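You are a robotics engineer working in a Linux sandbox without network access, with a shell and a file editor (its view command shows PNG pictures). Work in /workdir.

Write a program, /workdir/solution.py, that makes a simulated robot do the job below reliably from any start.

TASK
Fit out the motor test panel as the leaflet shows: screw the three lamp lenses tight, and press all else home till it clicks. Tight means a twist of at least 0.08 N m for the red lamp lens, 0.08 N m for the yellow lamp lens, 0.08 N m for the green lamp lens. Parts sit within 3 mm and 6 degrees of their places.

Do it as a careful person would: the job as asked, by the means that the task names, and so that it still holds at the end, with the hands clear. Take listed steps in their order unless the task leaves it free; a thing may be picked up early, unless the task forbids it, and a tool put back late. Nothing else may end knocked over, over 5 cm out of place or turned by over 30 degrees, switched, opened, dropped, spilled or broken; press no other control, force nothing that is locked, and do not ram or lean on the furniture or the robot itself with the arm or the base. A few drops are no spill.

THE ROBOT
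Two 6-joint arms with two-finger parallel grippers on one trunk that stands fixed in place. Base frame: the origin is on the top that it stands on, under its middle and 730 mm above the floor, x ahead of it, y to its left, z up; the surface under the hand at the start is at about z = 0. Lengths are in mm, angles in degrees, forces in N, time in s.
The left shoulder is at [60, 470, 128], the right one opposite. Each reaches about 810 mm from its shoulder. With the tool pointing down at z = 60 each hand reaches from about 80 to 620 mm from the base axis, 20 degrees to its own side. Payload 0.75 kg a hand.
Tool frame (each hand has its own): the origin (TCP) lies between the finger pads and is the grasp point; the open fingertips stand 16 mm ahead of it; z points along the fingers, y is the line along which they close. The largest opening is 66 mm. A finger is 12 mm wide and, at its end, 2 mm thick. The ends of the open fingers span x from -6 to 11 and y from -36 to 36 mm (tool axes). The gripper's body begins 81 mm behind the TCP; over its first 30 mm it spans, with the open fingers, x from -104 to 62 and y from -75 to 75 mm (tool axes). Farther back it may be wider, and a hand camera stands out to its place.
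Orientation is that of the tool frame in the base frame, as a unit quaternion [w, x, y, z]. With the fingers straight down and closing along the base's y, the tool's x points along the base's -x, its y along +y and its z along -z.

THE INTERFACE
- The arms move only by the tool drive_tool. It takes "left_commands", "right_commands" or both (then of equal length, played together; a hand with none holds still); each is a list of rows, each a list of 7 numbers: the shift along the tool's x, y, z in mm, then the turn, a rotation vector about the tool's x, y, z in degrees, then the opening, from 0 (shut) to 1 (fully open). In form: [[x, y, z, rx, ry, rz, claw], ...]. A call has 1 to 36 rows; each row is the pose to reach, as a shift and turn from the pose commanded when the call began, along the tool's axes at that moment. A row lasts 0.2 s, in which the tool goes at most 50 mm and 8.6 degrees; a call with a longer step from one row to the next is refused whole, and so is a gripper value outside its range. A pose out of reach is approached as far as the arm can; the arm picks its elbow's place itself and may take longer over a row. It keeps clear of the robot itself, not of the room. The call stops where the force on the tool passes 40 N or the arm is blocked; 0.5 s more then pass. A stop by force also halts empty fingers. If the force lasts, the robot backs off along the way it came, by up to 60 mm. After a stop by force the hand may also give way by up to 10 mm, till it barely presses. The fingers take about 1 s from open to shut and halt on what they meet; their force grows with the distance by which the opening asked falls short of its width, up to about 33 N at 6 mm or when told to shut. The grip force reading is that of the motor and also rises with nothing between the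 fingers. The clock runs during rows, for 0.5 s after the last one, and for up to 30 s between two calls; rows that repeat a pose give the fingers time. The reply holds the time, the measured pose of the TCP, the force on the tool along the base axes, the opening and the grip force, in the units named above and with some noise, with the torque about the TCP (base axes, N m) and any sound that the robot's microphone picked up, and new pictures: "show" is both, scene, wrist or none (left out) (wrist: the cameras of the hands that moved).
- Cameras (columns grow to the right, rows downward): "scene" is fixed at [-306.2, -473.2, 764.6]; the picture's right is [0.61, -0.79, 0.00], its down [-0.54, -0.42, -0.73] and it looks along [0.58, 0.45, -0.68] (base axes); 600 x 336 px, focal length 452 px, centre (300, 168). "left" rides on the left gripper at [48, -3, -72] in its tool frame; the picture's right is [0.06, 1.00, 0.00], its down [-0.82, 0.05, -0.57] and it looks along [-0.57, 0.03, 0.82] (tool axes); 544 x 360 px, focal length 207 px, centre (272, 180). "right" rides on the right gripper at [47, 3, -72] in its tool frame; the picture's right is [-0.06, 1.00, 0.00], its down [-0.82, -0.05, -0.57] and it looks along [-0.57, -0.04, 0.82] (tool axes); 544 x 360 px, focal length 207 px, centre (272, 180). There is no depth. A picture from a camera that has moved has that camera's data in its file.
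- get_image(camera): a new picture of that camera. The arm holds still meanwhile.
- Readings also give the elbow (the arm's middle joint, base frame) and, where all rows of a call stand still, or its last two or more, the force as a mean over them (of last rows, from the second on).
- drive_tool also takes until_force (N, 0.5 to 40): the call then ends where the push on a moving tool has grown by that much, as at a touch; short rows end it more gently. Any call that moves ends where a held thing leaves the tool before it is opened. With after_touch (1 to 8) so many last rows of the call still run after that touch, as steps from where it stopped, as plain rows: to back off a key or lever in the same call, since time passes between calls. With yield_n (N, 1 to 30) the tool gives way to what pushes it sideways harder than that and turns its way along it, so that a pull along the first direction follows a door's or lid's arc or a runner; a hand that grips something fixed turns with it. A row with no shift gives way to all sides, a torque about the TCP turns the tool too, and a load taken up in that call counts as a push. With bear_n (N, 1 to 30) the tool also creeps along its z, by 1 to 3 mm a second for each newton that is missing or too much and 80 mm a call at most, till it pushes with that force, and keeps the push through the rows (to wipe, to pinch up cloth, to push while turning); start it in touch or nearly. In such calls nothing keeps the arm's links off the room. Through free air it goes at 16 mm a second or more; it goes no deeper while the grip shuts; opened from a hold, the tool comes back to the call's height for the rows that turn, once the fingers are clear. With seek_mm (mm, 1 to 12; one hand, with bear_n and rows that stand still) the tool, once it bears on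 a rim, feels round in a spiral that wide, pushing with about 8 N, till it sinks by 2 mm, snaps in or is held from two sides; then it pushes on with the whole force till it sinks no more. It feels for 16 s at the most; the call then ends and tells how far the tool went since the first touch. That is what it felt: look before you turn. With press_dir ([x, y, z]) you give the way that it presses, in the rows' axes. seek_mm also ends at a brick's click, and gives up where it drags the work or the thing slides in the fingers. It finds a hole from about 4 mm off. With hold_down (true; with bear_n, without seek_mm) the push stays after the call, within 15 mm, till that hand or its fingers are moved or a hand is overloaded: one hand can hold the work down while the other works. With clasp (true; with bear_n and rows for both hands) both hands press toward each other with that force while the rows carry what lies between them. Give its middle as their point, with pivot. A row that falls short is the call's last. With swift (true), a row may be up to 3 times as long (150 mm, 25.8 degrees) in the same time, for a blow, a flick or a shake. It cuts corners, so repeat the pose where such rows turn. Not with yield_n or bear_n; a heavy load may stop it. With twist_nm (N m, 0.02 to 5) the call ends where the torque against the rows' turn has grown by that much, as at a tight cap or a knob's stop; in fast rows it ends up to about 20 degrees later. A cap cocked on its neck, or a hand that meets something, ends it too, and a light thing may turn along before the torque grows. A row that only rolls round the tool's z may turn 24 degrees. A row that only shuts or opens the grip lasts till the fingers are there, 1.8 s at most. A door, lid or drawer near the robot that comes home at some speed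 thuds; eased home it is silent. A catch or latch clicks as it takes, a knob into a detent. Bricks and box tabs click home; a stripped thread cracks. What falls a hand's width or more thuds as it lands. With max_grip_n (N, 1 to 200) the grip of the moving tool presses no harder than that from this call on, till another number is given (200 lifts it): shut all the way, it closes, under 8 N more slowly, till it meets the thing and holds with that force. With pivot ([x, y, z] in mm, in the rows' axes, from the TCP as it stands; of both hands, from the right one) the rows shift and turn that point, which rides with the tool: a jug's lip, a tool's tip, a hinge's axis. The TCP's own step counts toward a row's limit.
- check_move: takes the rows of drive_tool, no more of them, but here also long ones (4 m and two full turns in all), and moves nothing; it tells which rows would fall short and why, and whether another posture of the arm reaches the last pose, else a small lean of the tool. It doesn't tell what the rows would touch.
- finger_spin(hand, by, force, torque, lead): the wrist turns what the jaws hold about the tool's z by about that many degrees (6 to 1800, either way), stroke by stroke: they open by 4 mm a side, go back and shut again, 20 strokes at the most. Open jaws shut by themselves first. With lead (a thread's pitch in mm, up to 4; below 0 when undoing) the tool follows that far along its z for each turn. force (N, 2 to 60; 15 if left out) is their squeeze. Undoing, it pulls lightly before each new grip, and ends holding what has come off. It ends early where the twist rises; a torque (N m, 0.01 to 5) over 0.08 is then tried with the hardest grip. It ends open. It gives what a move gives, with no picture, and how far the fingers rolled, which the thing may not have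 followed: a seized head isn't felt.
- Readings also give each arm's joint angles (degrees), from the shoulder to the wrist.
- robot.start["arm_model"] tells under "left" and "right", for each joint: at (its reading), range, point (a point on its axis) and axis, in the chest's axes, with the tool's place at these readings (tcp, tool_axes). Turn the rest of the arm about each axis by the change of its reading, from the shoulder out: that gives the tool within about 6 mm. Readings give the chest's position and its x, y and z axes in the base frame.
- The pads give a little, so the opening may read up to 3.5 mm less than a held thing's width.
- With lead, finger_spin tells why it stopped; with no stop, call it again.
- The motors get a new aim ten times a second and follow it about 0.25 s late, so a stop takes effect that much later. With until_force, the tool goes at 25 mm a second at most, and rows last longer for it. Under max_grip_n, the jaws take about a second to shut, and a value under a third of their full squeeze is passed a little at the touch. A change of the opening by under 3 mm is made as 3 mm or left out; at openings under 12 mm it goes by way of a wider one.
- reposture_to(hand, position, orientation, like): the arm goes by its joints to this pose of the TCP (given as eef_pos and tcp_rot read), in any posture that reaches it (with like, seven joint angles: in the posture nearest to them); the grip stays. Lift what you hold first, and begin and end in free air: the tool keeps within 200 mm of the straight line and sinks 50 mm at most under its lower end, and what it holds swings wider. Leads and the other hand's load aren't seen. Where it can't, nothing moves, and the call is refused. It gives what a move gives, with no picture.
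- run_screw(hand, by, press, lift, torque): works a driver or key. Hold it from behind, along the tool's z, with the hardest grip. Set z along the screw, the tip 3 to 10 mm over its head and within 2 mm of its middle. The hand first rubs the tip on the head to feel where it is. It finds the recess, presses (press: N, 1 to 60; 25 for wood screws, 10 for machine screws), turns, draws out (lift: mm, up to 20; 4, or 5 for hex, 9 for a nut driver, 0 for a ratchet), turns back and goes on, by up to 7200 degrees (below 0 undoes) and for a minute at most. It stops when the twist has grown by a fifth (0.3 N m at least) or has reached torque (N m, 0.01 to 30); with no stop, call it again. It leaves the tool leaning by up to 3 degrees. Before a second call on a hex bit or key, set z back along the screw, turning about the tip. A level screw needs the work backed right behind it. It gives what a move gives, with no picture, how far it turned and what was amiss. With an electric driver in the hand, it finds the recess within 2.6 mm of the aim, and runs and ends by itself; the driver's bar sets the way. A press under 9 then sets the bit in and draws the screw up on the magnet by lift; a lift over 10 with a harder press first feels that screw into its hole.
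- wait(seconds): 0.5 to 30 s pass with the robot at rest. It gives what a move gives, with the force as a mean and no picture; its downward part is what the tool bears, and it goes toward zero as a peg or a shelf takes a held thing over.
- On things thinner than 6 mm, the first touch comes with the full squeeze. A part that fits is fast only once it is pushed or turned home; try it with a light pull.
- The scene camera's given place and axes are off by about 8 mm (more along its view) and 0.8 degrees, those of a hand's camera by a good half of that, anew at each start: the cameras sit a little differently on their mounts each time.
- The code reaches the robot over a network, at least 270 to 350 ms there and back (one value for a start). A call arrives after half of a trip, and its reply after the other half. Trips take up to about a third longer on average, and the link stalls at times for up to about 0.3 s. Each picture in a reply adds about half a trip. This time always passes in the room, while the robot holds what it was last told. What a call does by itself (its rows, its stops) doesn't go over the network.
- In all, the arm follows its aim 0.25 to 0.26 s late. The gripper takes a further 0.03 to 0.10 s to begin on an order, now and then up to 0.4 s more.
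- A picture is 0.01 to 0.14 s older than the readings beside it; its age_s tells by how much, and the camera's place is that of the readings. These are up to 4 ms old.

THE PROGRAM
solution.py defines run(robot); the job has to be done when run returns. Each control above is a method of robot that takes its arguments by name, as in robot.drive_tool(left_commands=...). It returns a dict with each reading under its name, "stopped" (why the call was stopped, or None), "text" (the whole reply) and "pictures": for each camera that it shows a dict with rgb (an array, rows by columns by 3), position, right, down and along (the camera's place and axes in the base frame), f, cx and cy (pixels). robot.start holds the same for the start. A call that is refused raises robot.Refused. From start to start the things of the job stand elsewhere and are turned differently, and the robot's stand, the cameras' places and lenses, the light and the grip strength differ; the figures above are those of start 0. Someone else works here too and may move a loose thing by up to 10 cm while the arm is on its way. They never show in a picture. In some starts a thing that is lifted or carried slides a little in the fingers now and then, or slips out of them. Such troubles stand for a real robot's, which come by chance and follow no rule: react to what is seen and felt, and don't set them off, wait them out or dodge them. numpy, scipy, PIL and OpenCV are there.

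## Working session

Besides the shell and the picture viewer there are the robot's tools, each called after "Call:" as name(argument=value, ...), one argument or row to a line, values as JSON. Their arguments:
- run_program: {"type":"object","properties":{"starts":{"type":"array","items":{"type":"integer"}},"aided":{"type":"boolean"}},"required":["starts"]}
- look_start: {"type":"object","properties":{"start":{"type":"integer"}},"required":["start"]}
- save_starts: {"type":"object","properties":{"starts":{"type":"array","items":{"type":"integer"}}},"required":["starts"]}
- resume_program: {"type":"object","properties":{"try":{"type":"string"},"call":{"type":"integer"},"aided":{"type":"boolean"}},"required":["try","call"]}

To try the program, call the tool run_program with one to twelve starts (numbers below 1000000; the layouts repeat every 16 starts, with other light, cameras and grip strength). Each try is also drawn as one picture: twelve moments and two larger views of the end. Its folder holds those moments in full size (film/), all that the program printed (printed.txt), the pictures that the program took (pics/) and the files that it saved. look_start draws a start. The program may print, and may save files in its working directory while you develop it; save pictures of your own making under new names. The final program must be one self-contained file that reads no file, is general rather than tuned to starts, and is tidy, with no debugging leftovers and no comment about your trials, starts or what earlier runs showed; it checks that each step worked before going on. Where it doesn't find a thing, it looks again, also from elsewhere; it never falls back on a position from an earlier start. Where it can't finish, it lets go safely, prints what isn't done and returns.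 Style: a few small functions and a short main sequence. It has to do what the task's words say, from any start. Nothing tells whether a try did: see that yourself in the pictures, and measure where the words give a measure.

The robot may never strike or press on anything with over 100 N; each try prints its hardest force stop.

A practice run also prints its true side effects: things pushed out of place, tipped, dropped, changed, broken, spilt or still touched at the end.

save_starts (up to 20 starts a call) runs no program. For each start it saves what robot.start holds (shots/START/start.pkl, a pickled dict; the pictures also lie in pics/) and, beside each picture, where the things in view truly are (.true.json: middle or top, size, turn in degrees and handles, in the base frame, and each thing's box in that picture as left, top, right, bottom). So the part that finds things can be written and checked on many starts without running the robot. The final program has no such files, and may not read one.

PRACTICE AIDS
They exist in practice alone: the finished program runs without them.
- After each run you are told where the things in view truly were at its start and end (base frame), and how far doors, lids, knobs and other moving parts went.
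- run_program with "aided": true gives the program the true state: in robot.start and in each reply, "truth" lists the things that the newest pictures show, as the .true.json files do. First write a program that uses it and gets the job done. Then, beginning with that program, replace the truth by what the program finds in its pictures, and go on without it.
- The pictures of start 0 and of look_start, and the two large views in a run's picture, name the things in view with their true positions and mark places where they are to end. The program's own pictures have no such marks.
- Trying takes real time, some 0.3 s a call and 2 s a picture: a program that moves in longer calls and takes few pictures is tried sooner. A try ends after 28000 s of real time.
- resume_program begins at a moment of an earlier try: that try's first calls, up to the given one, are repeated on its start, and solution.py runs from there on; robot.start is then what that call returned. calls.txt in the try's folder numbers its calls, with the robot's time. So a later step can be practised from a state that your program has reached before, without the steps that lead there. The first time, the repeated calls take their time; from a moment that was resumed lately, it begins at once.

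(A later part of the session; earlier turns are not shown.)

```bash
cd /workdir; cat src/f_hand.py src/m_seat.py src/n_main.py
```

```text
# ---------------------------------------------------------------- a hand: where it truly is, and how it is moved
FULL_GAP = 66.0
# The readings are off by six joint offsets and by a shift and turn of the arm about its shoulder.
USUAL_ERRORS = np.array([0, 0.2, 0, 0, 0.15, 0, 0, 0, 0.4, 0, -0.3, 0])
ERROR_SPREAD = np.array([0.6, 0.5, 0.5, 2.6, 1.7, 2.8, 6, 4, 1.5, 0.3, 0.4, 0.4])
STIFFNESS = np.radians([43, 265, 227, 78, 37, 10.4])  # N m for a degree that a joint is held off its command


class Trouble(Exception):
    """A step did not work out."""


def sag_and_friction(q):
    """For each joint, in degrees: how far the arm's weight bends it, and how far it trails a moving command."""
    s, c = np.sin(np.radians(q)), np.cos(np.radians(q))
    fore_s, fore_c = np.sin(np.radians(q[1] + q[2])), np.cos(np.radians(q[1] + q[2]))
    reach = (UPPER_ARM * np.sin(np.radians(q[1] + ELBOW_BEND)) + FOREARM * fore_s + 100 * (fore_s * c[4] + fore_c * s[4] * c[3])) / 500
    sag = [0, 1.62 * reach - 0.19, 0.36, -0.41 * fore_s * s[3] * s[4], 0.33 * (fore_s * c[3] * c[4] + fore_c * s[4]), -0.07]
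    return np.array(sag), np.array([0.17, 0.35 + 0.79 * abs(reach), 0.44, 0.13, 0.19, 0.28])


def pose_gap(A, B):
    """Shift and turn from pose A to pose B, in base axes."""
    return np.r_[B[:3, 3] - A[:3, 3], rotvec(B[:3, :3] @ A[:3, :3].T)]


class Hand:
    def __init__(self, robot, name):
        self.robot, self.name, self.side = robot, name, SIDE[name]
        self.errors, self.balance = USUAL_ERRORS, np.ones(3)
        self.claw, self.load, self.clicked, self.shunned = 1.0, None, False, []
        self.read(robot.start)
        self.lose_aim()
        self.goal = self.q
        picture = robot.start['pictures'][name]
        camera = squared(pose(np.array([picture['right'], picture['down'], picture['along']]).T, picture['position']))
        self.mount = inv(forward(self.side, self.q)) @ camera

    def read(self, reply):
        """Take in a reply. The joint angles come rounded, so the pose reading refines them."""
        self.reply, self.gap = reply, reply[self.name + '_finger_gap']
        self.force = np.array(reply[self.name + '_contact_force'])
        heard = str(reply.get('heard'))
        self.clicked = (self.clicked or 'snap' in heard or 'click' in heard) and 'pop' not in heard
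        q = np.array(reply[self.name + '_joint angles'])[[0, 1, 3, 4, 5, 6]]
        T = pose(Rotation.from_quat(np.roll(reply[self.name + '_tcp_rot'], -1)).as_matrix(), reply[self.name + '_eef_pos'])
        weights = np.array([10, 10, 10, 15, 15, 15])
        J = jacobian(self.side, q) * weights[:, None]
        self.q = q + np.linalg.solve(J.T @ J + np.eye(6) / 0.035 ** 2, J.T @ (weights * pose_gap(forward(self.side, q), T)))

    def stand(self, errors):
        return pose(p=shoulder(self.side)) @ step(errors[6:]) @ pose(p=-shoulder(self.side))

    def tool(self, q, errors=None):
        """The tool's true pose at these joint readings."""
        errors = self.errors if errors is None else errors
        return self.stand(errors) @ forward(self.side, q + errors[:6])

    def joints(self, T):
        return inverse(self.side, inv(self.stand(self.errors)) @ T) - self.errors[:6]

    @property
    def T(self):
        return self.tool(self.q)

    def find_mount(self, views):
        """Find how the camera truly sits on the hand, from where the fingers show in its pictures."""
        bare, fingers = [View(view.picture, self.mount) for view in views], finger_shape(round(views[0].gap))
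        tries = [fit(fingers, pose(p=self.mount[:3, :3] @ (a, b, 0)), bare, (3, 3, 6, 0.3, 0.3, 0.3), self.mount, (16, 12, 8, 5, 3, 2),
                     spacing=8, expected=np.eye(4)) for a, b in ((0, 0), (4, 4), (4, -4), (-4, 4), (-4, -4))]
        self.mount = inv(max(tries, key=lambda found: found.match).T) @ self.mount

    def view(self, picture, q, gap):
        tool = self.tool(q)
        view = View(picture, tool @ self.mount, [Thing(finger_shape(round(gap)), tool)], self.balance)
        view.hand, view.q, view.gap = self, q, gap
        return view

    def renewed(self, view):
        """An earlier view, placed by what is now known about the arm."""
        return self.view(view.picture, view.q, view.gap)

    def look(self):
        """The view from here: the picture that came with the last move, or else a new one."""
        pictures = self.reply.pop('pictures', None) or self.robot.get_image(camera=self.name)['pictures']
        return self.view(pictures[self.name], self.q, self.gap)

    def lose_aim(self):
        """Rows count from the last command. At the start and after a stop that can only be guessed."""
        self.aim, self.aim_known = forward(self.side, self.q - sag_and_friction(self.q)[0]), False

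    def anchor(self):
        """Make the last command a known one, by sending the arm to where it is."""
        self.lose_aim()
        turn = np.roll(Rotation.from_matrix(self.aim[:3, :3]).as_quat(), 1)
        with contextlib.suppress(self.robot.Refused):
            self.read(self.robot.reposture_to(hand=self.name, position=self.aim[:3, 3].tolist(), orientation=turn.tolist(),
                                              like=list(self.reply[self.name + '_joint angles'])))
            self.aim_known = not self.reply['stopped']

    def play(self, poses, show='none'):
        """Command poses as rows, in as many calls as that takes. Returns why the robot stopped, if it did."""
        while poses:
            rows = [[*unstep(inv(self.aim) @ T).tolist(), self.claw] for T in poses[:36]]
            count = next((k for k, row in enumerate(rows) if np.linalg.norm(row[3:6]) > 166), len(rows))
            count = count if count == len(poses) else max(1, min(count, len(poses) - 5))
            self.aim, poses = poses[count - 1], poses[count:]
            self.read(self.robot.drive_tool(**{self.name + '_commands': rows[:count]}, show='none' if poses else show))
            if self.reply['stopped'] or 'out of reach' in self.reply['text']:
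                self.lose_aim()
                return self.reply['stopped'] or 'a pose is out of reach'

    def send(self, commands, show='none'):
        """Play joint commands, with rows between them where they lie too far apart."""
        poses = []
        for last, T in itertools.pairwise([self.aim, *forward(self.side, np.array(commands))]):
            gap = pose_gap(last, T)
            count = int(max(np.linalg.norm(gap[:3]) / 49, np.linalg.norm(gap[3:]) / 8.4)) + 1
            poses += [between(last, T, (k + 1) / count) for k in range(count)]
        return self.play(poses, show)

    def roll(self, by, stride=16):
        """Turn the hand about its own axis, clockwise as seen from behind. Returns the twist that resists it then."""
        stopped = self.play([self.aim @ pose(rot(turn * Z)) for turn in np.linspace(0, by, int(abs(by) / stride) + 2)[1:]])
        if stopped:
            raise Trouble(f'the {self.name} hand was stopped: {stopped}')
        return (self.side * (self.q - inverse(self.side, self.aim))[5] - sag_and_friction(self.q)[1][5]) * STIFFNESS[5]

    def fly(self, route, gap=None, show='none'):
        """Move through free air."""
        if not self.aim_known:
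            self.anchor()
        self.goal = route[-1]
        self.drive(route, 200, gap, show)

    def drive(self, route, speed, gap=None, show='none'):
        """Pass through joint positions, leading each joint by its sag and friction, and come to rest without strain."""
        self.claw = self.claw if gap is None else float(np.clip(gap / FULL_GAP, 0, 1))
        commands = []
        for a, b in zip([self.q, *route], route):
            moves = [pose_gap(*pair) for pair in itertools.pairwise(forward(self.side, np.linspace(a, b, 7)))]
            count = int(max(np.linalg.norm(moves, axis=1).sum() / speed * 5, np.linalg.norm(np.array(moves)[:, 3:], axis=1).sum() / 7.4)) + 1
            for q in np.linspace(a, b, count + 1)[1:]:
                sag, friction = sag_and_friction(q)
                commands.append(q - sag + friction * np.clip((b - a) / 0.05, -1, 1))
        stopped = self.send(commands + commands[-1:] * 2 + [q - sag], show)
        if stopped:
            raise Trouble(f'the {self.name} hand was stopped: {stopped}')

    def line(self, T, speed=100, **options):
        """Go straight to a pose."""
        count = int(np.linalg.norm(pose_gap(self.T, T)) / (speed / 5.2)) + 1
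        self.drive([self.joints(between(self.T, T, (k + 1) / count)) for k in range(count)], speed, **options)

    def push(self, T, force, through=None, circle=0):
        """Push straight down through a point, at the hand's present height over T; with circle, feel round meanwhile.
        The joints are springs, so each is commanded past its place by as much as its share of the load bends it."""
        T = shifted(T, (self.T[2, 3] - T[2, 3]) * Z)
        q = self.joints(T)
        J, (sag, friction) = jacobian(self.side, q), sag_and_friction(q)
        lever = np.zeros(3) if through is None else through - T[:3, 3]
        bend = J.T @ np.r_[np.degrees(-Z), np.cross(lever, -Z)] * force / 1000 / STIFFNESS
        bend += 0.6 * friction * np.clip(np.linalg.solve(J, np.r_[-Z, 0, 0, 0]) / 0.05, -1, 1) * min(force / 3, 1)
        now = inverse(self.side, self.aim)
        commands = list(np.linspace(now, q - sag + bend, 2 + int(np.abs(q - sag + bend - now).max() / 0.8))[1:])
        for turn in np.radians(np.arange(0, 721, 45) if circle else []):
            out, on = (np.linalg.solve(J, np.r_[np.cos(a), np.sin(a), 0, 0, 0, 0]) for a in (turn, turn + 1.2))
            commands.append(q - sag + bend + circle * min(1, 0.4 + turn / 8) * out + friction * (1, 0.5, 0.5, 1, 1, 1) * np.clip(on / 0.1, -1, 1))
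        return self.send(commands + [q - sag + bend] * 3)

    def settle(self, T, within, tries=5):
        """Correct small misses until the tool is this close to its place, seen from above."""
        for _ in range(tries):
            if np.linalg.norm(pose_gap(self.T, T)[:3] * (1, 1, 0.4)) < within:
                return
            self.line(T)

    def set_gap(self, gap, squeeze=200):
        """Move the fingers alone."""
        self.claw = float(np.clip(gap / FULL_GAP, 0, 1))
        self.read(self.robot.drive_tool(**{self.name + '_commands': [[0, 0, 0, 0, 0, 0, self.claw]] * 2}, max_grip_n=squeeze))

    def setbacks_near(self, qs):
        """For each joint position, how often something went wrong close to it."""
        return sum(np.abs(qs - q).max(-1) < 15 for q in self.shunned)

    def holds(self, width):
        """Whether the shut fingers stand as far apart as on a thing of this width."""
        return width - 5 < self.gap < width + 3


# ---------------------------------------------------------------- pushing and screwing home
PUSHES = [(10, 0), (14, 0), (18, 0), (22, 0), (16, 2.5), (27, 0), (32, 0)]  # force, and how wide to waggle under it
THREAD, STROKE, TURNING_SQUEEZE, TIGHT = 1080, 310, 15, 0.14


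def push_till_click(hand, tool, through):
    for force, circle in PUSHES:
        if hand.clicked or hand.push(tool, force, through, circle):
            break
        note('push', force, pose_gap(tool, hand.T), hand.force)
    hand.push(tool, 0)


def insert(hand, tool, gap):
    """Lower the held part onto its seat, feel for the way in, and push till it clicks."""
    part, through = hand.load.part, apply(tool, hand.load.T[:3, 3])
    above, hand.clicked = shifted(tool, (part.kind.entry + 4) * Z), False
    hand.line(above)
    hand.settle(above, 0.7)
    note('above', pose_gap(tool, hand.T), hand.force)
    hand.line(shifted(above, -8 * Z), 15)
    for circle in (0, 1.5, 3, 4.5):
        if hand.push(tool, 5, through, circle):
            raise Trouble(f'the {part.kind.name} was stopped over its seat')
        note('feel', circle, pose_gap(tool, hand.T), hand.force)
        if hand.clicked or part.kind in LENSES or hand.T[2, 3] < tool[2, 3] + part.kind.entry - 2.5:
            break
    else:
        raise Trouble(f'the {part.kind.name} does not go in')
    if part.kind in LENSES:
        hand.push(tool, 0)
    else:
        push_till_click(hand, tool, through)
    let_go(hand, gap, 'placed')
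    if hand.clicked and part.kind not in LENSES:
        part.state = 'home'


def height_over_seat(bench, part, seat, views):
    """How far a part stands proud of its seat. One that does not stand straight over it is loose again."""
    for view in views[-1:]:
        check_panel(bench, view)
    T, others, views = bench.panel.T @ seat, bench.things(part), [view.hand.renewed(view) for view in views]
    found = max((fit_part(part.kind, shifted(T, z * Z), views, others, (2, 2, 4, 4, 4, 4)) for z in (0, part.kind.entry)), key=lambda found: found.score)
    note('over seat', found.match, found.count, found.T[:3, 3] - T[:3, 3], angle(found.T[:3, 2], T[:3, 2]), views=views, things=[Thing(part.shape, found.T)])
    part.T = found.T
    if found.match < 0.3 or not stands_in(part, T):
        part.state = 'loose'
        raise Trouble(f'the {part.kind.name} is not in its socket')
    part.T = shifted(T, (found.T[2, 3] - T[2, 3]) * Z)
    return found.T[2, 3] - T[2, 3]


def easiest(bench, part, tools, width):
    """The hand and the one of these tool poses that is easiest to come down to, with the opening for it."""
    ways = [(cost + 4 * (1 + tool[2, 2]), hand, tool, gap) for hand in bench.hands
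            for tool, cost, gap in zip(tools, *reach_and_room(hand, np.array(tools), width, Space(bench.things(part))))]
    cost, *way = min(ways, key=lambda way: way[0])
    if np.isinf(cost):
        raise Trouble(f'no hand gets at the {part.kind.name}')
    return way


def press_home(bench, part, seat):
    """Press a part that stands in its socket with both fingertips, till it clicks."""
    before = height_over_seat(bench, part, seat, look_at(bench, part.middle))
    corners = apply(part.T, part.shape.corners)
    top, across = np.r_[part.middle[:2], corners[:, 2].max()], 90 * (np.ptp(corners[:, 0]) > np.ptp(corners[:, 1]) + 8)
    turns = [pointing_down((0, 0, 0), rotvec(bench.panel.T)[2] + across + yaw, lean) for yaw in (0, 180) for lean in (0, 12, -12, 25, -25)]
    hand, tool, _ = easiest(bench, part, [shifted(T, top - apply(T, (3.5, 0, 16))) for T in turns], 8)
    travel(bench, hand, shifted(tool, HOVER * Z), 18)
    hand.line(shifted(tool, 8 * Z))
    hand.settle(shifted(tool, 8 * Z), 1)
    hand.clicked = False
    hand.line(shifted(tool, -3 * Z), 20)
    push_till_click(hand, tool, top)
    hand.line(shifted(hand.T, HOVER * Z))
    if not hand.clicked and min(before, height_over_seat(bench, part, seat, look_at(bench, part.middle))) > 1.5:
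        part.state = 'loose'
        raise Trouble(f'the {part.kind.name} does not click home')
    part.T, part.state = bench.panel.T @ seat, 'home'


def turn_stroke(hand, part, tool, gap):
    """Grip a lens and turn it as far as the wrist goes. Returns whether it came tight. The grip slips before the thread
    can strip, but slipping fingers roll off the lens, so the end of the thread is felt for in small steps."""
    hand.set_gap(0, TURNING_SQUEEZE)
    start, turned, resisted = hand.T, 0, 0
    hand.push(tool, 4)
    while turned < STROKE and resisted < 3 and hand.holds(part.kind.widths[0] + 1) and np.linalg.norm(pose_gap(start, hand.T)[:2]) < 3.5:
        by = 2 if resisted else min(np.clip(THREAD - 30 - part.turned, 8, 78), STROKE - turned)
        twist = hand.roll(by)
        turned, part.turned, resisted = turned + by, part.turned + by, (resisted + 1) * (twist > TIGHT)
        note('turn', part.turned, twist, pose_gap(start, hand.T)[:3], hand.force, hand.reply[hand.name + '_torque'][2], hand.gap)
    if turned < STROKE:
        part.turned = max(part.turned, THREAD)
    note('stroke', resisted, tight_test(hand, part, tool) if resisted == 3 else '')
    hand.push(tool @ pose(rot(-hand.side * (hand.q - hand.joints(tool))[5] * Z)), 0)
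    hand.set_gap(gap)
    if resisted < 3:
        hand.roll(-turned, 23)
        hand.settle(tool, 1.2, 2)
    return resisted == 3


def screw_home(bench, part, seat):
    """Screw a lens that stands on its neck down till it is tight, with the hand's own axis on the lamp's."""
    place = (bench.panel.T @ seat)[:3, 3] + 22 * Z
    hand, tool, gap = easiest(bench, part, [pointing_down(place, yaw) for yaw in range(0, 360, 90)], part.kind.widths[0])
    tool = tool @ pose(rot((-STROKE / 2 + hand.side * hand.joints(tool)[5]) * Z))
    height_over_seat(bench, part, seat, [look_from(bench, hand, shifted(tool, HOVER * Z), gap)])
    tool[:2, 3] = (bench.panel.T @ seat)[:2, 3]
    hand.line(shifted(tool, 25 * Z))
    hand.line(tool, 60)
    hand.settle(tool, 0.9)
    tight = any(turn_stroke(hand, part, tool, gap) for _ in range(6))
    hand.line(shifted(hand.T, HOVER * Z))
    if height_over_seat(bench, part, seat, look_at(bench, part.middle)) > 2.4:
        part.state = 'loose'
        raise Trouble(f'the {part.kind.name} has not taken the thread')
    if not tight:
        raise Trouble(f'the {part.kind.name} is not tight yet')
    part.state = 'home'
# ---------------------------------------------------------------- the job
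def take_up(bench, part, seat):
    """Get a loose part into a hand; if it is hemmed in, move a neighbour away instead."""
    locate(bench, part)
    cost, *way = Plan(bench, part, seat).take()
    note('take', cost, way[0].name, way[1][:3, 3], angle(way[1][:3, 2], -Z), way[2], way[3])
    if np.isfinite(cost):
        return pick(bench, part, *way)
    for other in sorted(bench.standing(part), key=lambda other: np.linalg.norm(other.middle - part.middle))[:3]:
        if other.state == 'loose' and np.isfinite(Plan(bench, part, seat, other).take()[0]):
            locate(bench, other)
            cost, *way = Plan(bench, other, None).take()
            if np.isfinite(cost):
                note('MOVE NEIGHBOUR', other.kind.name)
                pick(bench, other, *way)
                return deliver(bench, other, None)
    raise Trouble(f'there is no way to grip the {part.kind.name}')


def deliver(bench, part, seat):
    """Take a held part to its seat, or else to a place from which a better grip can be had."""
    hand = next(hand for hand in bench.hands if hand.load)
    cost, to_seat, tool, gap = Plan(bench, part, seat).put(hand)
    note('deliver', cost, to_seat, tool[:3, 3], angle(tool[:3, 2], -Z), gap)
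    goal = inv(bench.panel.T) @ tool @ hand.load.T
    view = look_from(bench, hand, shifted(tool, HOVER * Z), None)
    look_in_hand(hand, view)
    if to_seat:
        check_panel(bench, view)
    now = bench.panel.T @ goal @ inv(hand.load.T)
    if np.linalg.norm(pose_gap(tool, now)) > 9:
        raise Trouble(f'the {part.kind.name} has slid in the fingers')
    (insert if to_seat else put_down)(hand, now, gap)


def recover(bench):
    """After a setback: see what the hands still hold, and lift them out of what they are among."""
    for hand in bench.hands:
        hand.read(hand.robot.wait(seconds=0.5))
        hand.shunned.append(hand.goal)
        if hand.load and hand.gap < min(hand.load.width - 5, 9):
            hand.load.part.T, hand.load.part.state, hand.load = hand.T @ hand.load.T, 'lost', None
        elif hand.load and not hand.holds(hand.load.width):
            hand.load.width = hand.gap + 1
        if not hand.load and not hand.claw:
            hand.set_gap(max(hand.gap + 10, 24))
        if Space(bench.things()).free_room(hand, hand.q[None], hand.gap)[0] < 10:
            with contextlib.suppress(Trouble):
                hand.line(shifted(hand.T, HOVER * Z), 60)


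def next_part(bench, kind, seat):
    """The part to go on with: one that is in a hand or on the panel, or else the one of this kind that lies best."""
    def rank(part):
        return -STATES.index(part.state), part.setbacks, min(Plan(bench, part, seat).take()[0], 20) if part.state == 'loose' else 0
    parts = [part for part in bench.parts if part.state == 'held'] or [part for part in bench.parts if part.kind is kind and part.state != 'home']
    return min(parts, key=rank) if len(parts) > 1 else parts[0]


def fit_out(bench, kind, seat):
    """Get a part of this kind home in a seat, through changes of grip and setbacks."""
    steps = {'lost': seek, 'loose': take_up, 'held': deliver, 'placed': screw_home if kind in LENSES else press_home}
    for _ in range(22):
        part = next_part(bench, kind, seat)
        fresh_start = part.state == 'held' and (part.kind is not kind or part.setbacks % 4 == 3)
        try:
            steps[part.state](bench, part, None if fresh_start else seat)
            part.setbacks += fresh_start
        except Trouble as trouble:
            print(f'{trouble}; trying again')
            note('TROUBLE', trouble)
            part.setbacks += 1
            recover(bench)
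        if part.state == 'home':
            note('HOME', kind.name)
            part.T = bench.panel.T @ seat
            return
    raise Trouble(f'giving up on the {kind.name}')


def hands_off(bench):
    """Put down what is still held, and leave both hands open and clear."""
    for hand in bench.hands:
        for _ in range(3):
            try:
                recover(bench)
                if hand.load:
                    deliver(bench, hand.load.part, None)
                park(bench, hand)
                break
            except (Trouble, hand.robot.Refused) as trouble:
                print(trouble)


def run(robot):
    bench = Bench(robot)
    to_do = [(kind, seat) for kind in LEAFLET_ORDER for seat in kind.seats]
    try:
        survey(bench)
        while to_do:
            fit_out(bench, *to_do[0])
            to_do.pop(0)
    except (Trouble, robot.Refused) as trouble:
        print(trouble)
    hands_off(bench)
    print('Not done: ' + ', '.join(kind.name for kind, _ in to_do) if to_do else 'All parts are home and the lenses are tight.')
```

```bash
cd /workdir; cat src/a_geom.py src/b_kin.py src/c_shape.py src/d_parts.py
```

```text
"""Fit out the motor test panel: find each part, stand it up if need be, and push or screw it home."""
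import contextlib
import functools
import itertools

import cv2
import numpy as np
from scipy.optimize import least_squares
from scipy.spatial import ConvexHull
from scipy.spatial.transform import Rotation

cv2.setNumThreads(1)

# ---------------------------------------------------------------- poses (4 x 4 matrices; mm and degrees)
X, Y, Z = np.eye(3)
DOWN = np.diag([-1.0, 1.0, -1.0])


def rot(vector):
    return cv2.Rodrigues(np.radians(np.asarray(vector, float)))[0]


def rotvec(R):
    return np.degrees(Rotation.from_matrix(R[:3, :3]).as_rotvec())


def pose(R=np.eye(3), p=(0, 0, 0)):
    T = np.eye(4)
    T[:3, :3], T[:3, 3] = R, p
    return T


def inv(T):
    return pose(T[:3, :3].T, -T[:3, :3].T @ T[:3, 3])


def apply(T, points):
    return np.asarray(points, float) @ T[:3, :3].T + T[:3, 3]


def shifted(T, by):
    return pose(T[:3, :3], T[:3, 3] + by)


def step(x):
    """The pose made of the shift x[:3] and the rotation vector x[3:]."""
    return pose(rot(x[3:]), x[:3])


def unstep(T):
    return np.r_[T[:3, 3], rotvec(T)]


def squared(T):
    """The same pose, with the rounding errors taken out of its axes."""
    u, _, v = np.linalg.svd(T[:3, :3])
    return pose(u @ v, T[:3, 3])


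def between(A, B, share):
    return pose(A[:3, :3] @ rot(share * rotvec(inv(A) @ B)), A[:3, 3] + share * (B[:3, 3] - A[:3, 3]))


def unit(v):
    return v / (np.linalg.norm(v, axis=-1, keepdims=True) + 1e-12)


def angle(a, b):
    return np.degrees(np.arccos(np.clip(unit(a) @ unit(b), -1, 1)))


def pointing_down(p, yaw=0, lean=0):
    """A tool pose at p; a positive lean raises the camera's side of the hand."""
    return pose(rot(yaw * Z) @ DOWN @ rot(lean * Y), p)


# ---------------------------------------------------------------- the arms' joints
SIDE = {'left': 1, 'right': -1}
UPPER_ARM, FOREARM, HAND_LENGTH, ELBOW_BEND = 305.85, 300.0, 199.75, 11.23
JOINT_LOW, JOINT_HIGH = np.array([-150, -60, 14, -120, 14, -168]), np.array([150, 64, 168, 120, 121, 168])


def shoulder(side):
    return np.array([60.0, 470.0 * side, 128.0])


def turns(degrees, i, j):
    """Rotation matrices, one for each angle, that turn axis i toward axis j."""
    a = np.radians(degrees)
    R = np.zeros(np.shape(a) + (3, 3)) + np.eye(3)
    R[..., i, i] = R[..., j, j] = np.cos(a)
    R[..., j, i], R[..., i, j] = np.sin(a), -np.sin(a)
    return R


def links(side, q):
    """Elbow, wrist and tool pose for joint angles q (one set or many)."""
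    waist = turns(-side * q[..., 0], 0, 1)
    elbow = shoulder(side) + UPPER_ARM * (waist @ turns(q[..., 1] + ELBOW_BEND, 2, 0))[..., 2]
    forearm = waist @ turns(q[..., 1] + q[..., 2], 2, 0)
    wrist = elbow + FOREARM * forearm[..., 2]
    T = np.zeros(q.shape[:-1] + (4, 4)) + np.eye(4)
    T[..., :3, :3] = forearm @ turns(-side * q[..., 3], 0, 1) @ turns(q[..., 4], 2, 0) @ turns(-side * q[..., 5], 0, 1)
    T[..., :3, 3] = wrist + HAND_LENGTH * T[..., :3, 2]
    return elbow, wrist, T


def forward(side, q):
    return links(side, q)[2]


def inverse(side, T):
    """Joint angles for tool poses (one or many); out of reach the arm comes out stretched."""
    w = T[..., :3, 3] - HAND_LENGTH * T[..., :3, 2] - shoulder(side)
    out = np.hypot(w[..., 0], w[..., 1])
    far = np.clip(np.hypot(out, w[..., 2]), 20, UPPER_ARM + FOREARM - 0.01)
    waist = np.degrees(np.arctan2(w[..., 1], w[..., 0]))
    bend = np.degrees(np.arccos((far ** 2 - UPPER_ARM ** 2 - FOREARM ** 2) / (2 * UPPER_ARM * FOREARM)))
    upper = np.degrees(np.arctan2(out, w[..., 2]) - np.arccos((far ** 2 + UPPER_ARM ** 2 - FOREARM ** 2) / (2 * UPPER_ARM * far)))
    W = turns(-upper - bend, 2, 0) @ turns(-waist, 0, 1) @ T[..., :3, :3]
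    roll, pitch, spin = np.degrees([np.arctan2(W[..., 1, 2], W[..., 0, 2]), np.arccos(np.clip(W[..., 2, 2], -1, 1)),
                                    np.arctan2(W[..., 2, 1], -W[..., 2, 0])])
    return np.stack([-side * waist, upper - ELBOW_BEND, bend + ELBOW_BEND, -side * roll, pitch, -side * spin], -1)


def joint_room(q):
    """Degrees left to the nearest joint limit."""
    return np.minimum(q - JOINT_LOW, JOINT_HIGH - q).min(-1)


def jacobian(side, q):
    """Shift and turn of the tool, in base axes, for a degree of each joint."""
    T, moved = forward(side, q), forward(side, q + 0.01 * np.eye(6))
    spin = moved[:, :3, :3] @ T[:3, :3].T
    return np.c_[moved[:, :3, 3] - T[:3, 3], np.degrees(spin[:, [2, 0, 1], [1, 2, 0]])].T / 0.01


# ---------------------------------------------------------------- shapes, made of convex pieces
def box(low, high, round_by=0.0):
    """The corner points of a box; with round_by, of one whose edges are rounded."""
    low, high = np.array(low, float), np.array(high, float)
    signs = np.array(list(itertools.product((-1, 1), repeat=3)))
    ways = unit(np.array([w for w in itertools.product((0, 1), repeat=3) if any(w)], float)) if round_by else np.zeros((1, 3))
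    corners = (low + high) / 2 + signs * ((high - low) / 2 - round_by)
    return (corners[:, None] + round_by * signs[:, None] * ways).reshape(-1, 3)


def lathe(profile, at=(0, 0), sides=32):
    """Points of a body turned about z; profile lists (radius, z)."""
    a = np.arange(sides) * 2 * np.pi / sides
    return np.vstack([np.c_[at[0] + r * np.cos(a), at[1] + r * np.sin(a), np.full(sides, z)] for r, z in profile])


def block(middle, half, heights, round_by=0.1):
    """Points of a rectangle with rounded corners at each of the heights."""
    ring = lathe([(1, 0)], sides=12)[:, :2] @ rot(15 * Z)[:2, :2] / np.cos(np.radians(15))
    ring = round_by * ring + middle + np.sign(ring) * (np.array(half) - round_by)
    return np.vstack([np.c_[ring, np.full(12, z)] for z in heights])


class Piece:
    """A convex body, or a flat mark that shows toward `facing`. Its outline is looked for if it has a tint."""

    def __init__(self, points, tint=None, facing=None):
        self.points, self.tint, self.facing = np.asarray(points, float), tint, facing
        self.middle = (self.points.min(0) + self.points.max(0)) / 2
        self.radius = np.linalg.norm(self.points - self.middle, axis=1).max()
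        if facing is None:
            planes = ConvexHull(self.points).equations
            self.planes = planes[np.unique(planes.round(3), axis=0, return_index=True)[1]]

    def blocks(self, eye, points, grow):
        """Which points this piece, grown by so much, hides from the eye."""
        a = self.planes[:, :3] @ eye + self.planes[:, 3] - grow
        b = points @ self.planes[:, :3].T + self.planes[:, 3] - grow
        t = a / np.where(a == b, 1e-9, a - b)
        return np.where(a > 0, np.where(b < 0, t, 2), 0).max(1) < np.where((a <= 0) & (b > 0), t, 1).min(1)


class Shape(tuple):
    """The pieces of one rigid thing."""

    def __new__(cls, *pieces):
        return super().__new__(cls, pieces)

    def __init__(self, *pieces):
        self.solids = [k for k, piece in enumerate(self) if piece.facing is None]
        self.corners = np.vstack([self[k].points for k in self.solids])
        self.middle = (self.corners.min(0) + self.corners.max(0)) / 2
        self.tints = np.array([piece.tint or '' for piece in self])
        self.balls = np.array([[*self[k].middle, self[k].radius] for k in self.solids])

    def blocks(self, eye, points, grow, owners=-1):
        """Which points are hidden from the eye by a piece that is not their own."""
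        rays, to = unit(points - eye), self.balls[:, :3] - eye
        near = (to ** 2).sum(1)[:, None] - (to @ rays.T) ** 2 < (self.balls[:, 3:] + 2 * abs(grow)) ** 2
        hidden = np.zeros(len(points), bool)
        for i in np.flatnonzero(near.any(1)):
            asked = near[i] & ~hidden & (owners != self.solids[i])
            hidden[asked] = self[self.solids[i]].blocks(eye, points[asked], grow)
        return hidden


class Thing:
    def __init__(self, shape, T):
        self.shape, self.T = shape, T

    @property
    def middle(self):
        return apply(self.T, self.shape.middle)


# ---------------------------------------------------------------- the things of the job
def pins(places):
    return [Piece(lathe([(2, 0), (2, -8), (1, -9)], at, 8), 'brass') for at in places]


def holes(places, z):
    return [Piece(lathe([(2.15, z)], at, 12), 'dark', Z) for at in places]


# Panel and boards have their axes as seen from the robot: x away from it, y to the left, z up from the table.
PANEL_TOP, SOCKET_TOP, FUSE_BASE_TOP, LAMP_DISC_TOP = 33.1, 43.4, 38.6, 36.9
LINK_PLACES = [(0, -35), (0, -70), (0, -105)]
RELAY_PLACES = [(72, -35), (72, -100)]
FUSE_PLACES = [(0, 38), (0, 74), (0, 110)]
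LAMP_PLACES = [(-72, 75), (-72, 0), (-72, -75)]
RING_PLACES = [(72, 105), (72, 45)]
LINK_PINS, RELAY_PINS = np.array([(-9.5, 0), (9.5, 0)]), np.array([(9, 0), (-7, 9), (-7, -9)])
BOARD_TOP, NEST_TOP = 9.0, 20.0
NESTS, LINK_HOLDERS = [(60, -75), (-10, -75)], [(60, 85), (60, 45), (60, 5)]


def panel_shape():
    pieces = [Piece(box((-105.1, -140.1, 2.8), (105.1, 140.1, PANEL_TOP), 3.6), 'grey'),
              Piece(block(FUSE_PLACES[1], (28.9, 50.9), [PANEL_TOP, FUSE_BASE_TOP], 1), 'dark')]
    for at in LINK_PLACES:
        pieces += [Piece(block(at, (20, 11), [PANEL_TOP, SOCKET_TOP - 0.1], 2)),
                   Piece(block(at, (20, 11), [SOCKET_TOP - 0.1], 2), 'light', Z), *holes(LINK_PINS + at, SOCKET_TOP)]
    for at in RELAY_PLACES:
        pieces += [Piece(block(at, (19.9, 19.9), [PANEL_TOP, SOCKET_TOP], 2), 'dark'), *holes(RELAY_PINS + at, SOCKET_TOP + 0.1)]
    for _, y in FUSE_PLACES:
        pieces += [Piece(block((side * x, y), half, [FUSE_BASE_TOP, 49.6])) for side in (-1, 1) for x, half in ((20, (3.7, 9.9)), (27.5, (1.3, 4)))]
    for at in LAMP_PLACES:
        pieces += [Piece(lathe([(15, LAMP_DISC_TOP)], at), 'light', Z), Piece(lathe([(15, PANEL_TOP), (15, LAMP_DISC_TOP - 0.1)], at, 16)),
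                   Piece(lathe([(9.3, LAMP_DISC_TOP), (9.3, 42.7)], at, 16), 'brass'), Piece(lathe([(4, 42.7), (4, 51)], at, 8))]
    for at, r in zip(RING_PLACES, (21.35, 18.3)):
        pieces += [Piece(lathe([(r, 41.8)], at), 'light', Z), Piece(lathe([(r, PANEL_TOP), (r, 41.7)], at, 16))]
    return Shape(*pieces)


def board_shape(*fittings):
    return Shape(Piece(block((0, 0), (110, 115), [0, BOARD_TOP]), 'tan'), Piece(block((-98, 0), (9, 55), [BOARD_TOP + 0.1]), 'grey', Z), *fittings)


def capacitor_shape(r, height, band, band_tint, tint, top_tint):
    return Shape(Piece(lathe([(r + 0.1, z) for z in band]), band_tint), Piece(lathe([(r - 1.6, height + 0.2)]), top_tint, Z),
                 Piece(lathe([(r - 0.5, 0), (r, 0.7), (r, height - 0.7), (r - 0.5, height)]), tint))


def relay_shape(tint, *extras):
    return Shape(Piece(box((-16.9, -16.9, 5), (16.9, 16.9, 44), 1.8), tint), Piece(box((-16.8, -16.8, 0), (16.8, 16.8, 6.1), 0.8), 'dark'),
                 Piece(block((-11, 0), (4, 12.7), [44.5]), 'white', Z), Piece(box((-17.1, -14.1, 25.3), (-17, 14.1, 34.7)), 'grey', -X),
                 *pins(RELAY_PINS), *extras)


def lens_shape(tint):
    profile = [(12.5, 0), (13.4, 16.7), (12.9, 19), (11.6, 21.1), (9.45, 22.9), (6.7, 24.3), (3.5, 25.1), (0.7, 25.4)]
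    return Shape(Piece(lathe(profile, sides=24), tint), Piece(lathe([(9.6, -0.1)], sides=24), 'dark', -Z))


@functools.lru_cache(None)
def finger_shape(gap):
    """Both fingers in the tool's axes: the blade, whose outline is known well, and the bulge behind it."""
    blade = [(-1.4, -0.1, 16), (8.5, -0.1, 16), (-1.4, 1.75, 16), (8.5, 1.75, 16), (18.5, 23.9, -34), (18.5, 5.3, -34),
             (-32.85, 8.8, -70), (-32.85, 28.8, -70), (18.5, 23.9, -70)]
    bulge = [(x, y, z) for x, z, far in [(-20, -32, 24), (18, -32, 24), (27, -40, 33), (28, -60, 36), (20, -85, 36), (-20, -85, 36)]
             for y in (12, far)]
    return Shape(*[Piece((np.array(points) + gap / 2 * Y) * (1, side, 1), tint)
                   for side in (1, -1) for points, tint in ((blade, 'dark'), (bulge, None))])


PANEL = panel_shape()
FUSE_BOARD = board_shape(*[Piece(block((x, y), (4.5, 11), [BOARD_TOP, 23])) for x in (-25, -65) for y in (5, -40, -85)])
RELAY_BOARD = board_shape(*[Piece(block(at, (21, 21), [BOARD_TOP, NEST_TOP])) for at in NESTS],
                          *[Piece(block(at, (20, 11), [BOARD_TOP, NEST_TOP])) for at in LINK_HOLDERS],
                          *holes([pin + at for at in LINK_HOLDERS for pin in LINK_PINS], NEST_TOP + 0.1))
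LEAFLET = Shape(Piece([(x, y, z) for x, z in ((-96, 0), (50, 265), (96, 0)) for y in (-210, 210)], 'white'))
TRUNK = Shape(Piece(lathe([(60, 0), (60, 400)])),
              *[Piece(lathe([(r, 0), (r, top)], (60, y))) for y in (-470, 470) for r, top in ((116, 20), (106, 142), (78, 200))])

UPRIGHT, LYING, FLAT, OVERTURNED = np.eye(3), rot(90 * Y), rot(90 * X), rot(180 * X)
ROUND, HALF_TURN, KEYED = range(0, 360, 15), (0, 180), (0,)
ALONG_X, ALONG_Y, ALONG_Z = rot(-90 * Z) @ DOWN, DOWN, FLAT  # the line along which the fingers close
LEANS = [0, 20, -20, 35, -35, 40, -40, 45, -45, 50, -50, 55, -55, 70, -70, 90, -90]


def grips(R, width, heights, leans, depths, cost=0.0):
    """Ways to hold a part, as (tool pose in its axes, width, cost). The tool is turned by R and then leans. Its pads
    close on the point of the part's axis at one of the heights, which lies so deep behind the fingertips."""
    found = []
    for (i, height), lean, depth, roll in itertools.product(enumerate(heights), leans, depths, (0, 180)):
        turned, pad = R @ rot(lean * Y) @ rot(roll * Z), (3.5 * min(1, 6 / depth), 0, 16 - depth)
        found.append((pose(turned, height * Z - turned @ pad), width, cost + 0.1 * i + 0.6 * (1 - depth / max(depths)) ** 2))
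    return found


class Kind:
    """A sort of part. Its first piece has the tint by which it is spotted. It may be found in any of the attitudes, and
    put down in the rests or on the stands. Its entry is how high over its seat it is when it first meets the socket."""

    def __init__(self, name, shape, spins, attitudes, rests, holds, seats, entry, stands=()):
        self.name, self.shape, self.attitudes, self.rests, self.entry = name, shape, attitudes, rests, entry
        self.spins = np.array([pose(rot(spin * Z)) for spin in spins])
        self.round, self.patch = len(spins) > 2, np.prod(np.sort(np.ptp(shape[0].points, axis=0))[[0, 2]])
        self.grips, self.widths, self.grip_costs = map(np.array, zip(*holds))
        self.seats, self.stands = seats, [pose(p=(*at, NEST_TOP)) for at in stands]


def seats_at(places, z, R=UPRIGHT):
    return [pose(R, (*at, z)) for at in places]


def capacitor(name, shape, place):
    width, _, height = np.ptp(shape.corners, axis=0)
    holds = grips(ALONG_Y, width, height * np.array([0.6, 0.45, 0.75]), LEANS + [180, 135, -135], (14, 10, 6))
    holds += grips(ALONG_Z, height, [height / 2], [0], (8, 4), 2)
    return Kind(name, shape, ROUND, [LYING, UPRIGHT, OVERTURNED], [UPRIGHT, LYING], holds, seats_at([place], PANEL_TOP), 8.7)


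def relay(name, shape, place):
    sides = [LYING @ rot(turn * Z) for turn in (0, 90, 180, 270)]
    holds = [grip for closing in (ALONG_X, ALONG_Y) for grip in grips(closing, 34, (25, 18, 33), LEANS, (14, 8))]
    return Kind(name, shape, KEYED, sides + [UPRIGHT], sides, holds, seats_at([place], SOCKET_TOP), 9, NESTS)


def lens(tint, place):
    holds = grips(ALONG_Y, 27, (12, 15, 9), LEANS + [180, 135, -135, 130, -130, 140, -140], (8, 5, 3))
    return Kind(tint + ' lamp lens', lens_shape(tint), ROUND, [UPRIGHT, LYING, OVERTURNED], [UPRIGHT, LYING], holds, seats_at([place], LAMP_DISC_TOP), 5.8)


BLACK_CAPACITOR = capacitor('black capacitor', capacitor_shape(17.8, 59.6, (26.7, 45.1), 'yellow', 'dark', 'light'), RING_PLACES[0])
WHITE_CAPACITOR = capacitor('white capacitor', capacitor_shape(15, 51.7, (23.6, 38.1), 'blue', 'white', None), RING_PLACES[1])
RELAY = relay('orange relay', relay_shape('orange'), RELAY_PLACES[0])
TIMER = relay('blue timer', relay_shape('blue', Piece(lathe([(7.2, 44), (7.2, 47.9)], (5, 0), 16), 'dark')), RELAY_PLACES[1])
FUSE = Kind('fuse', Shape(*[Piece(lathe([(6.7, -z), (6.7, z)], sides=16), tint) for z, tint in ((3.5, 'red'), (16, 'white'), (25.3, 'grey'))]),
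            ROUND, [LYING], [LYING],
            grips(ALONG_Y, 13.5, (0, 6, -6, 12, -12), (90, 70, 110, 50, 130), (5.5, 4, 2.5)) + grips(ALONG_Z, 51, [0], [0], (5, 3), 1),
            seats_at(np.array(FUSE_PLACES) - (0.4, 0), FUSE_BASE_TOP + 9.4, LYING), 8.6)
COVER = Kind('fuse cover', Shape(Piece(box((-6.5, -20, 27), (6.5, 20, 43.2), 2), 'dark'), Piece(box((-32.2, -54.1, 0), (32.2, 54.1, 28)), 'grey')),
             HALF_TURN, [UPRIGHT], [UPRIGHT], grips(ALONG_X, 13, [37], (0, 20, -20, 35, -35), [6]), seats_at(FUSE_PLACES[1:2], PANEL_TOP), 5.5)
LINK = Kind('link plug', Shape(Piece(box((-15.7, -6.5, 0), (15.7, 6.5, 19.3), 1.2), 'red'), *pins(LINK_PINS)), HALF_TURN,
            [FLAT, UPRIGHT, LYING, OVERTURNED], [FLAT],
            grips(ALONG_X, 31.5, (10, 13), LEANS + [180, 135, -135], (7, 4.5, 3, 1)) + grips(ALONG_Y, 13, [10], LEANS, (7, 4.5), 0.3)
            + grips(ALONG_Z, 19.3, [9.7], (0, 20, -20, 180, 160, -160), (3, 1), 1),
            seats_at(LINK_PLACES, SOCKET_TOP), 9)
LENSES = [lens(tint, place) for tint, place in zip(('red', 'yellow', 'green'), LAMP_PLACES)]
LEAFLET_ORDER = [BLACK_CAPACITOR, WHITE_CAPACITOR, RELAY, TIMER, FUSE, COVER, LINK, *LENSES]
```

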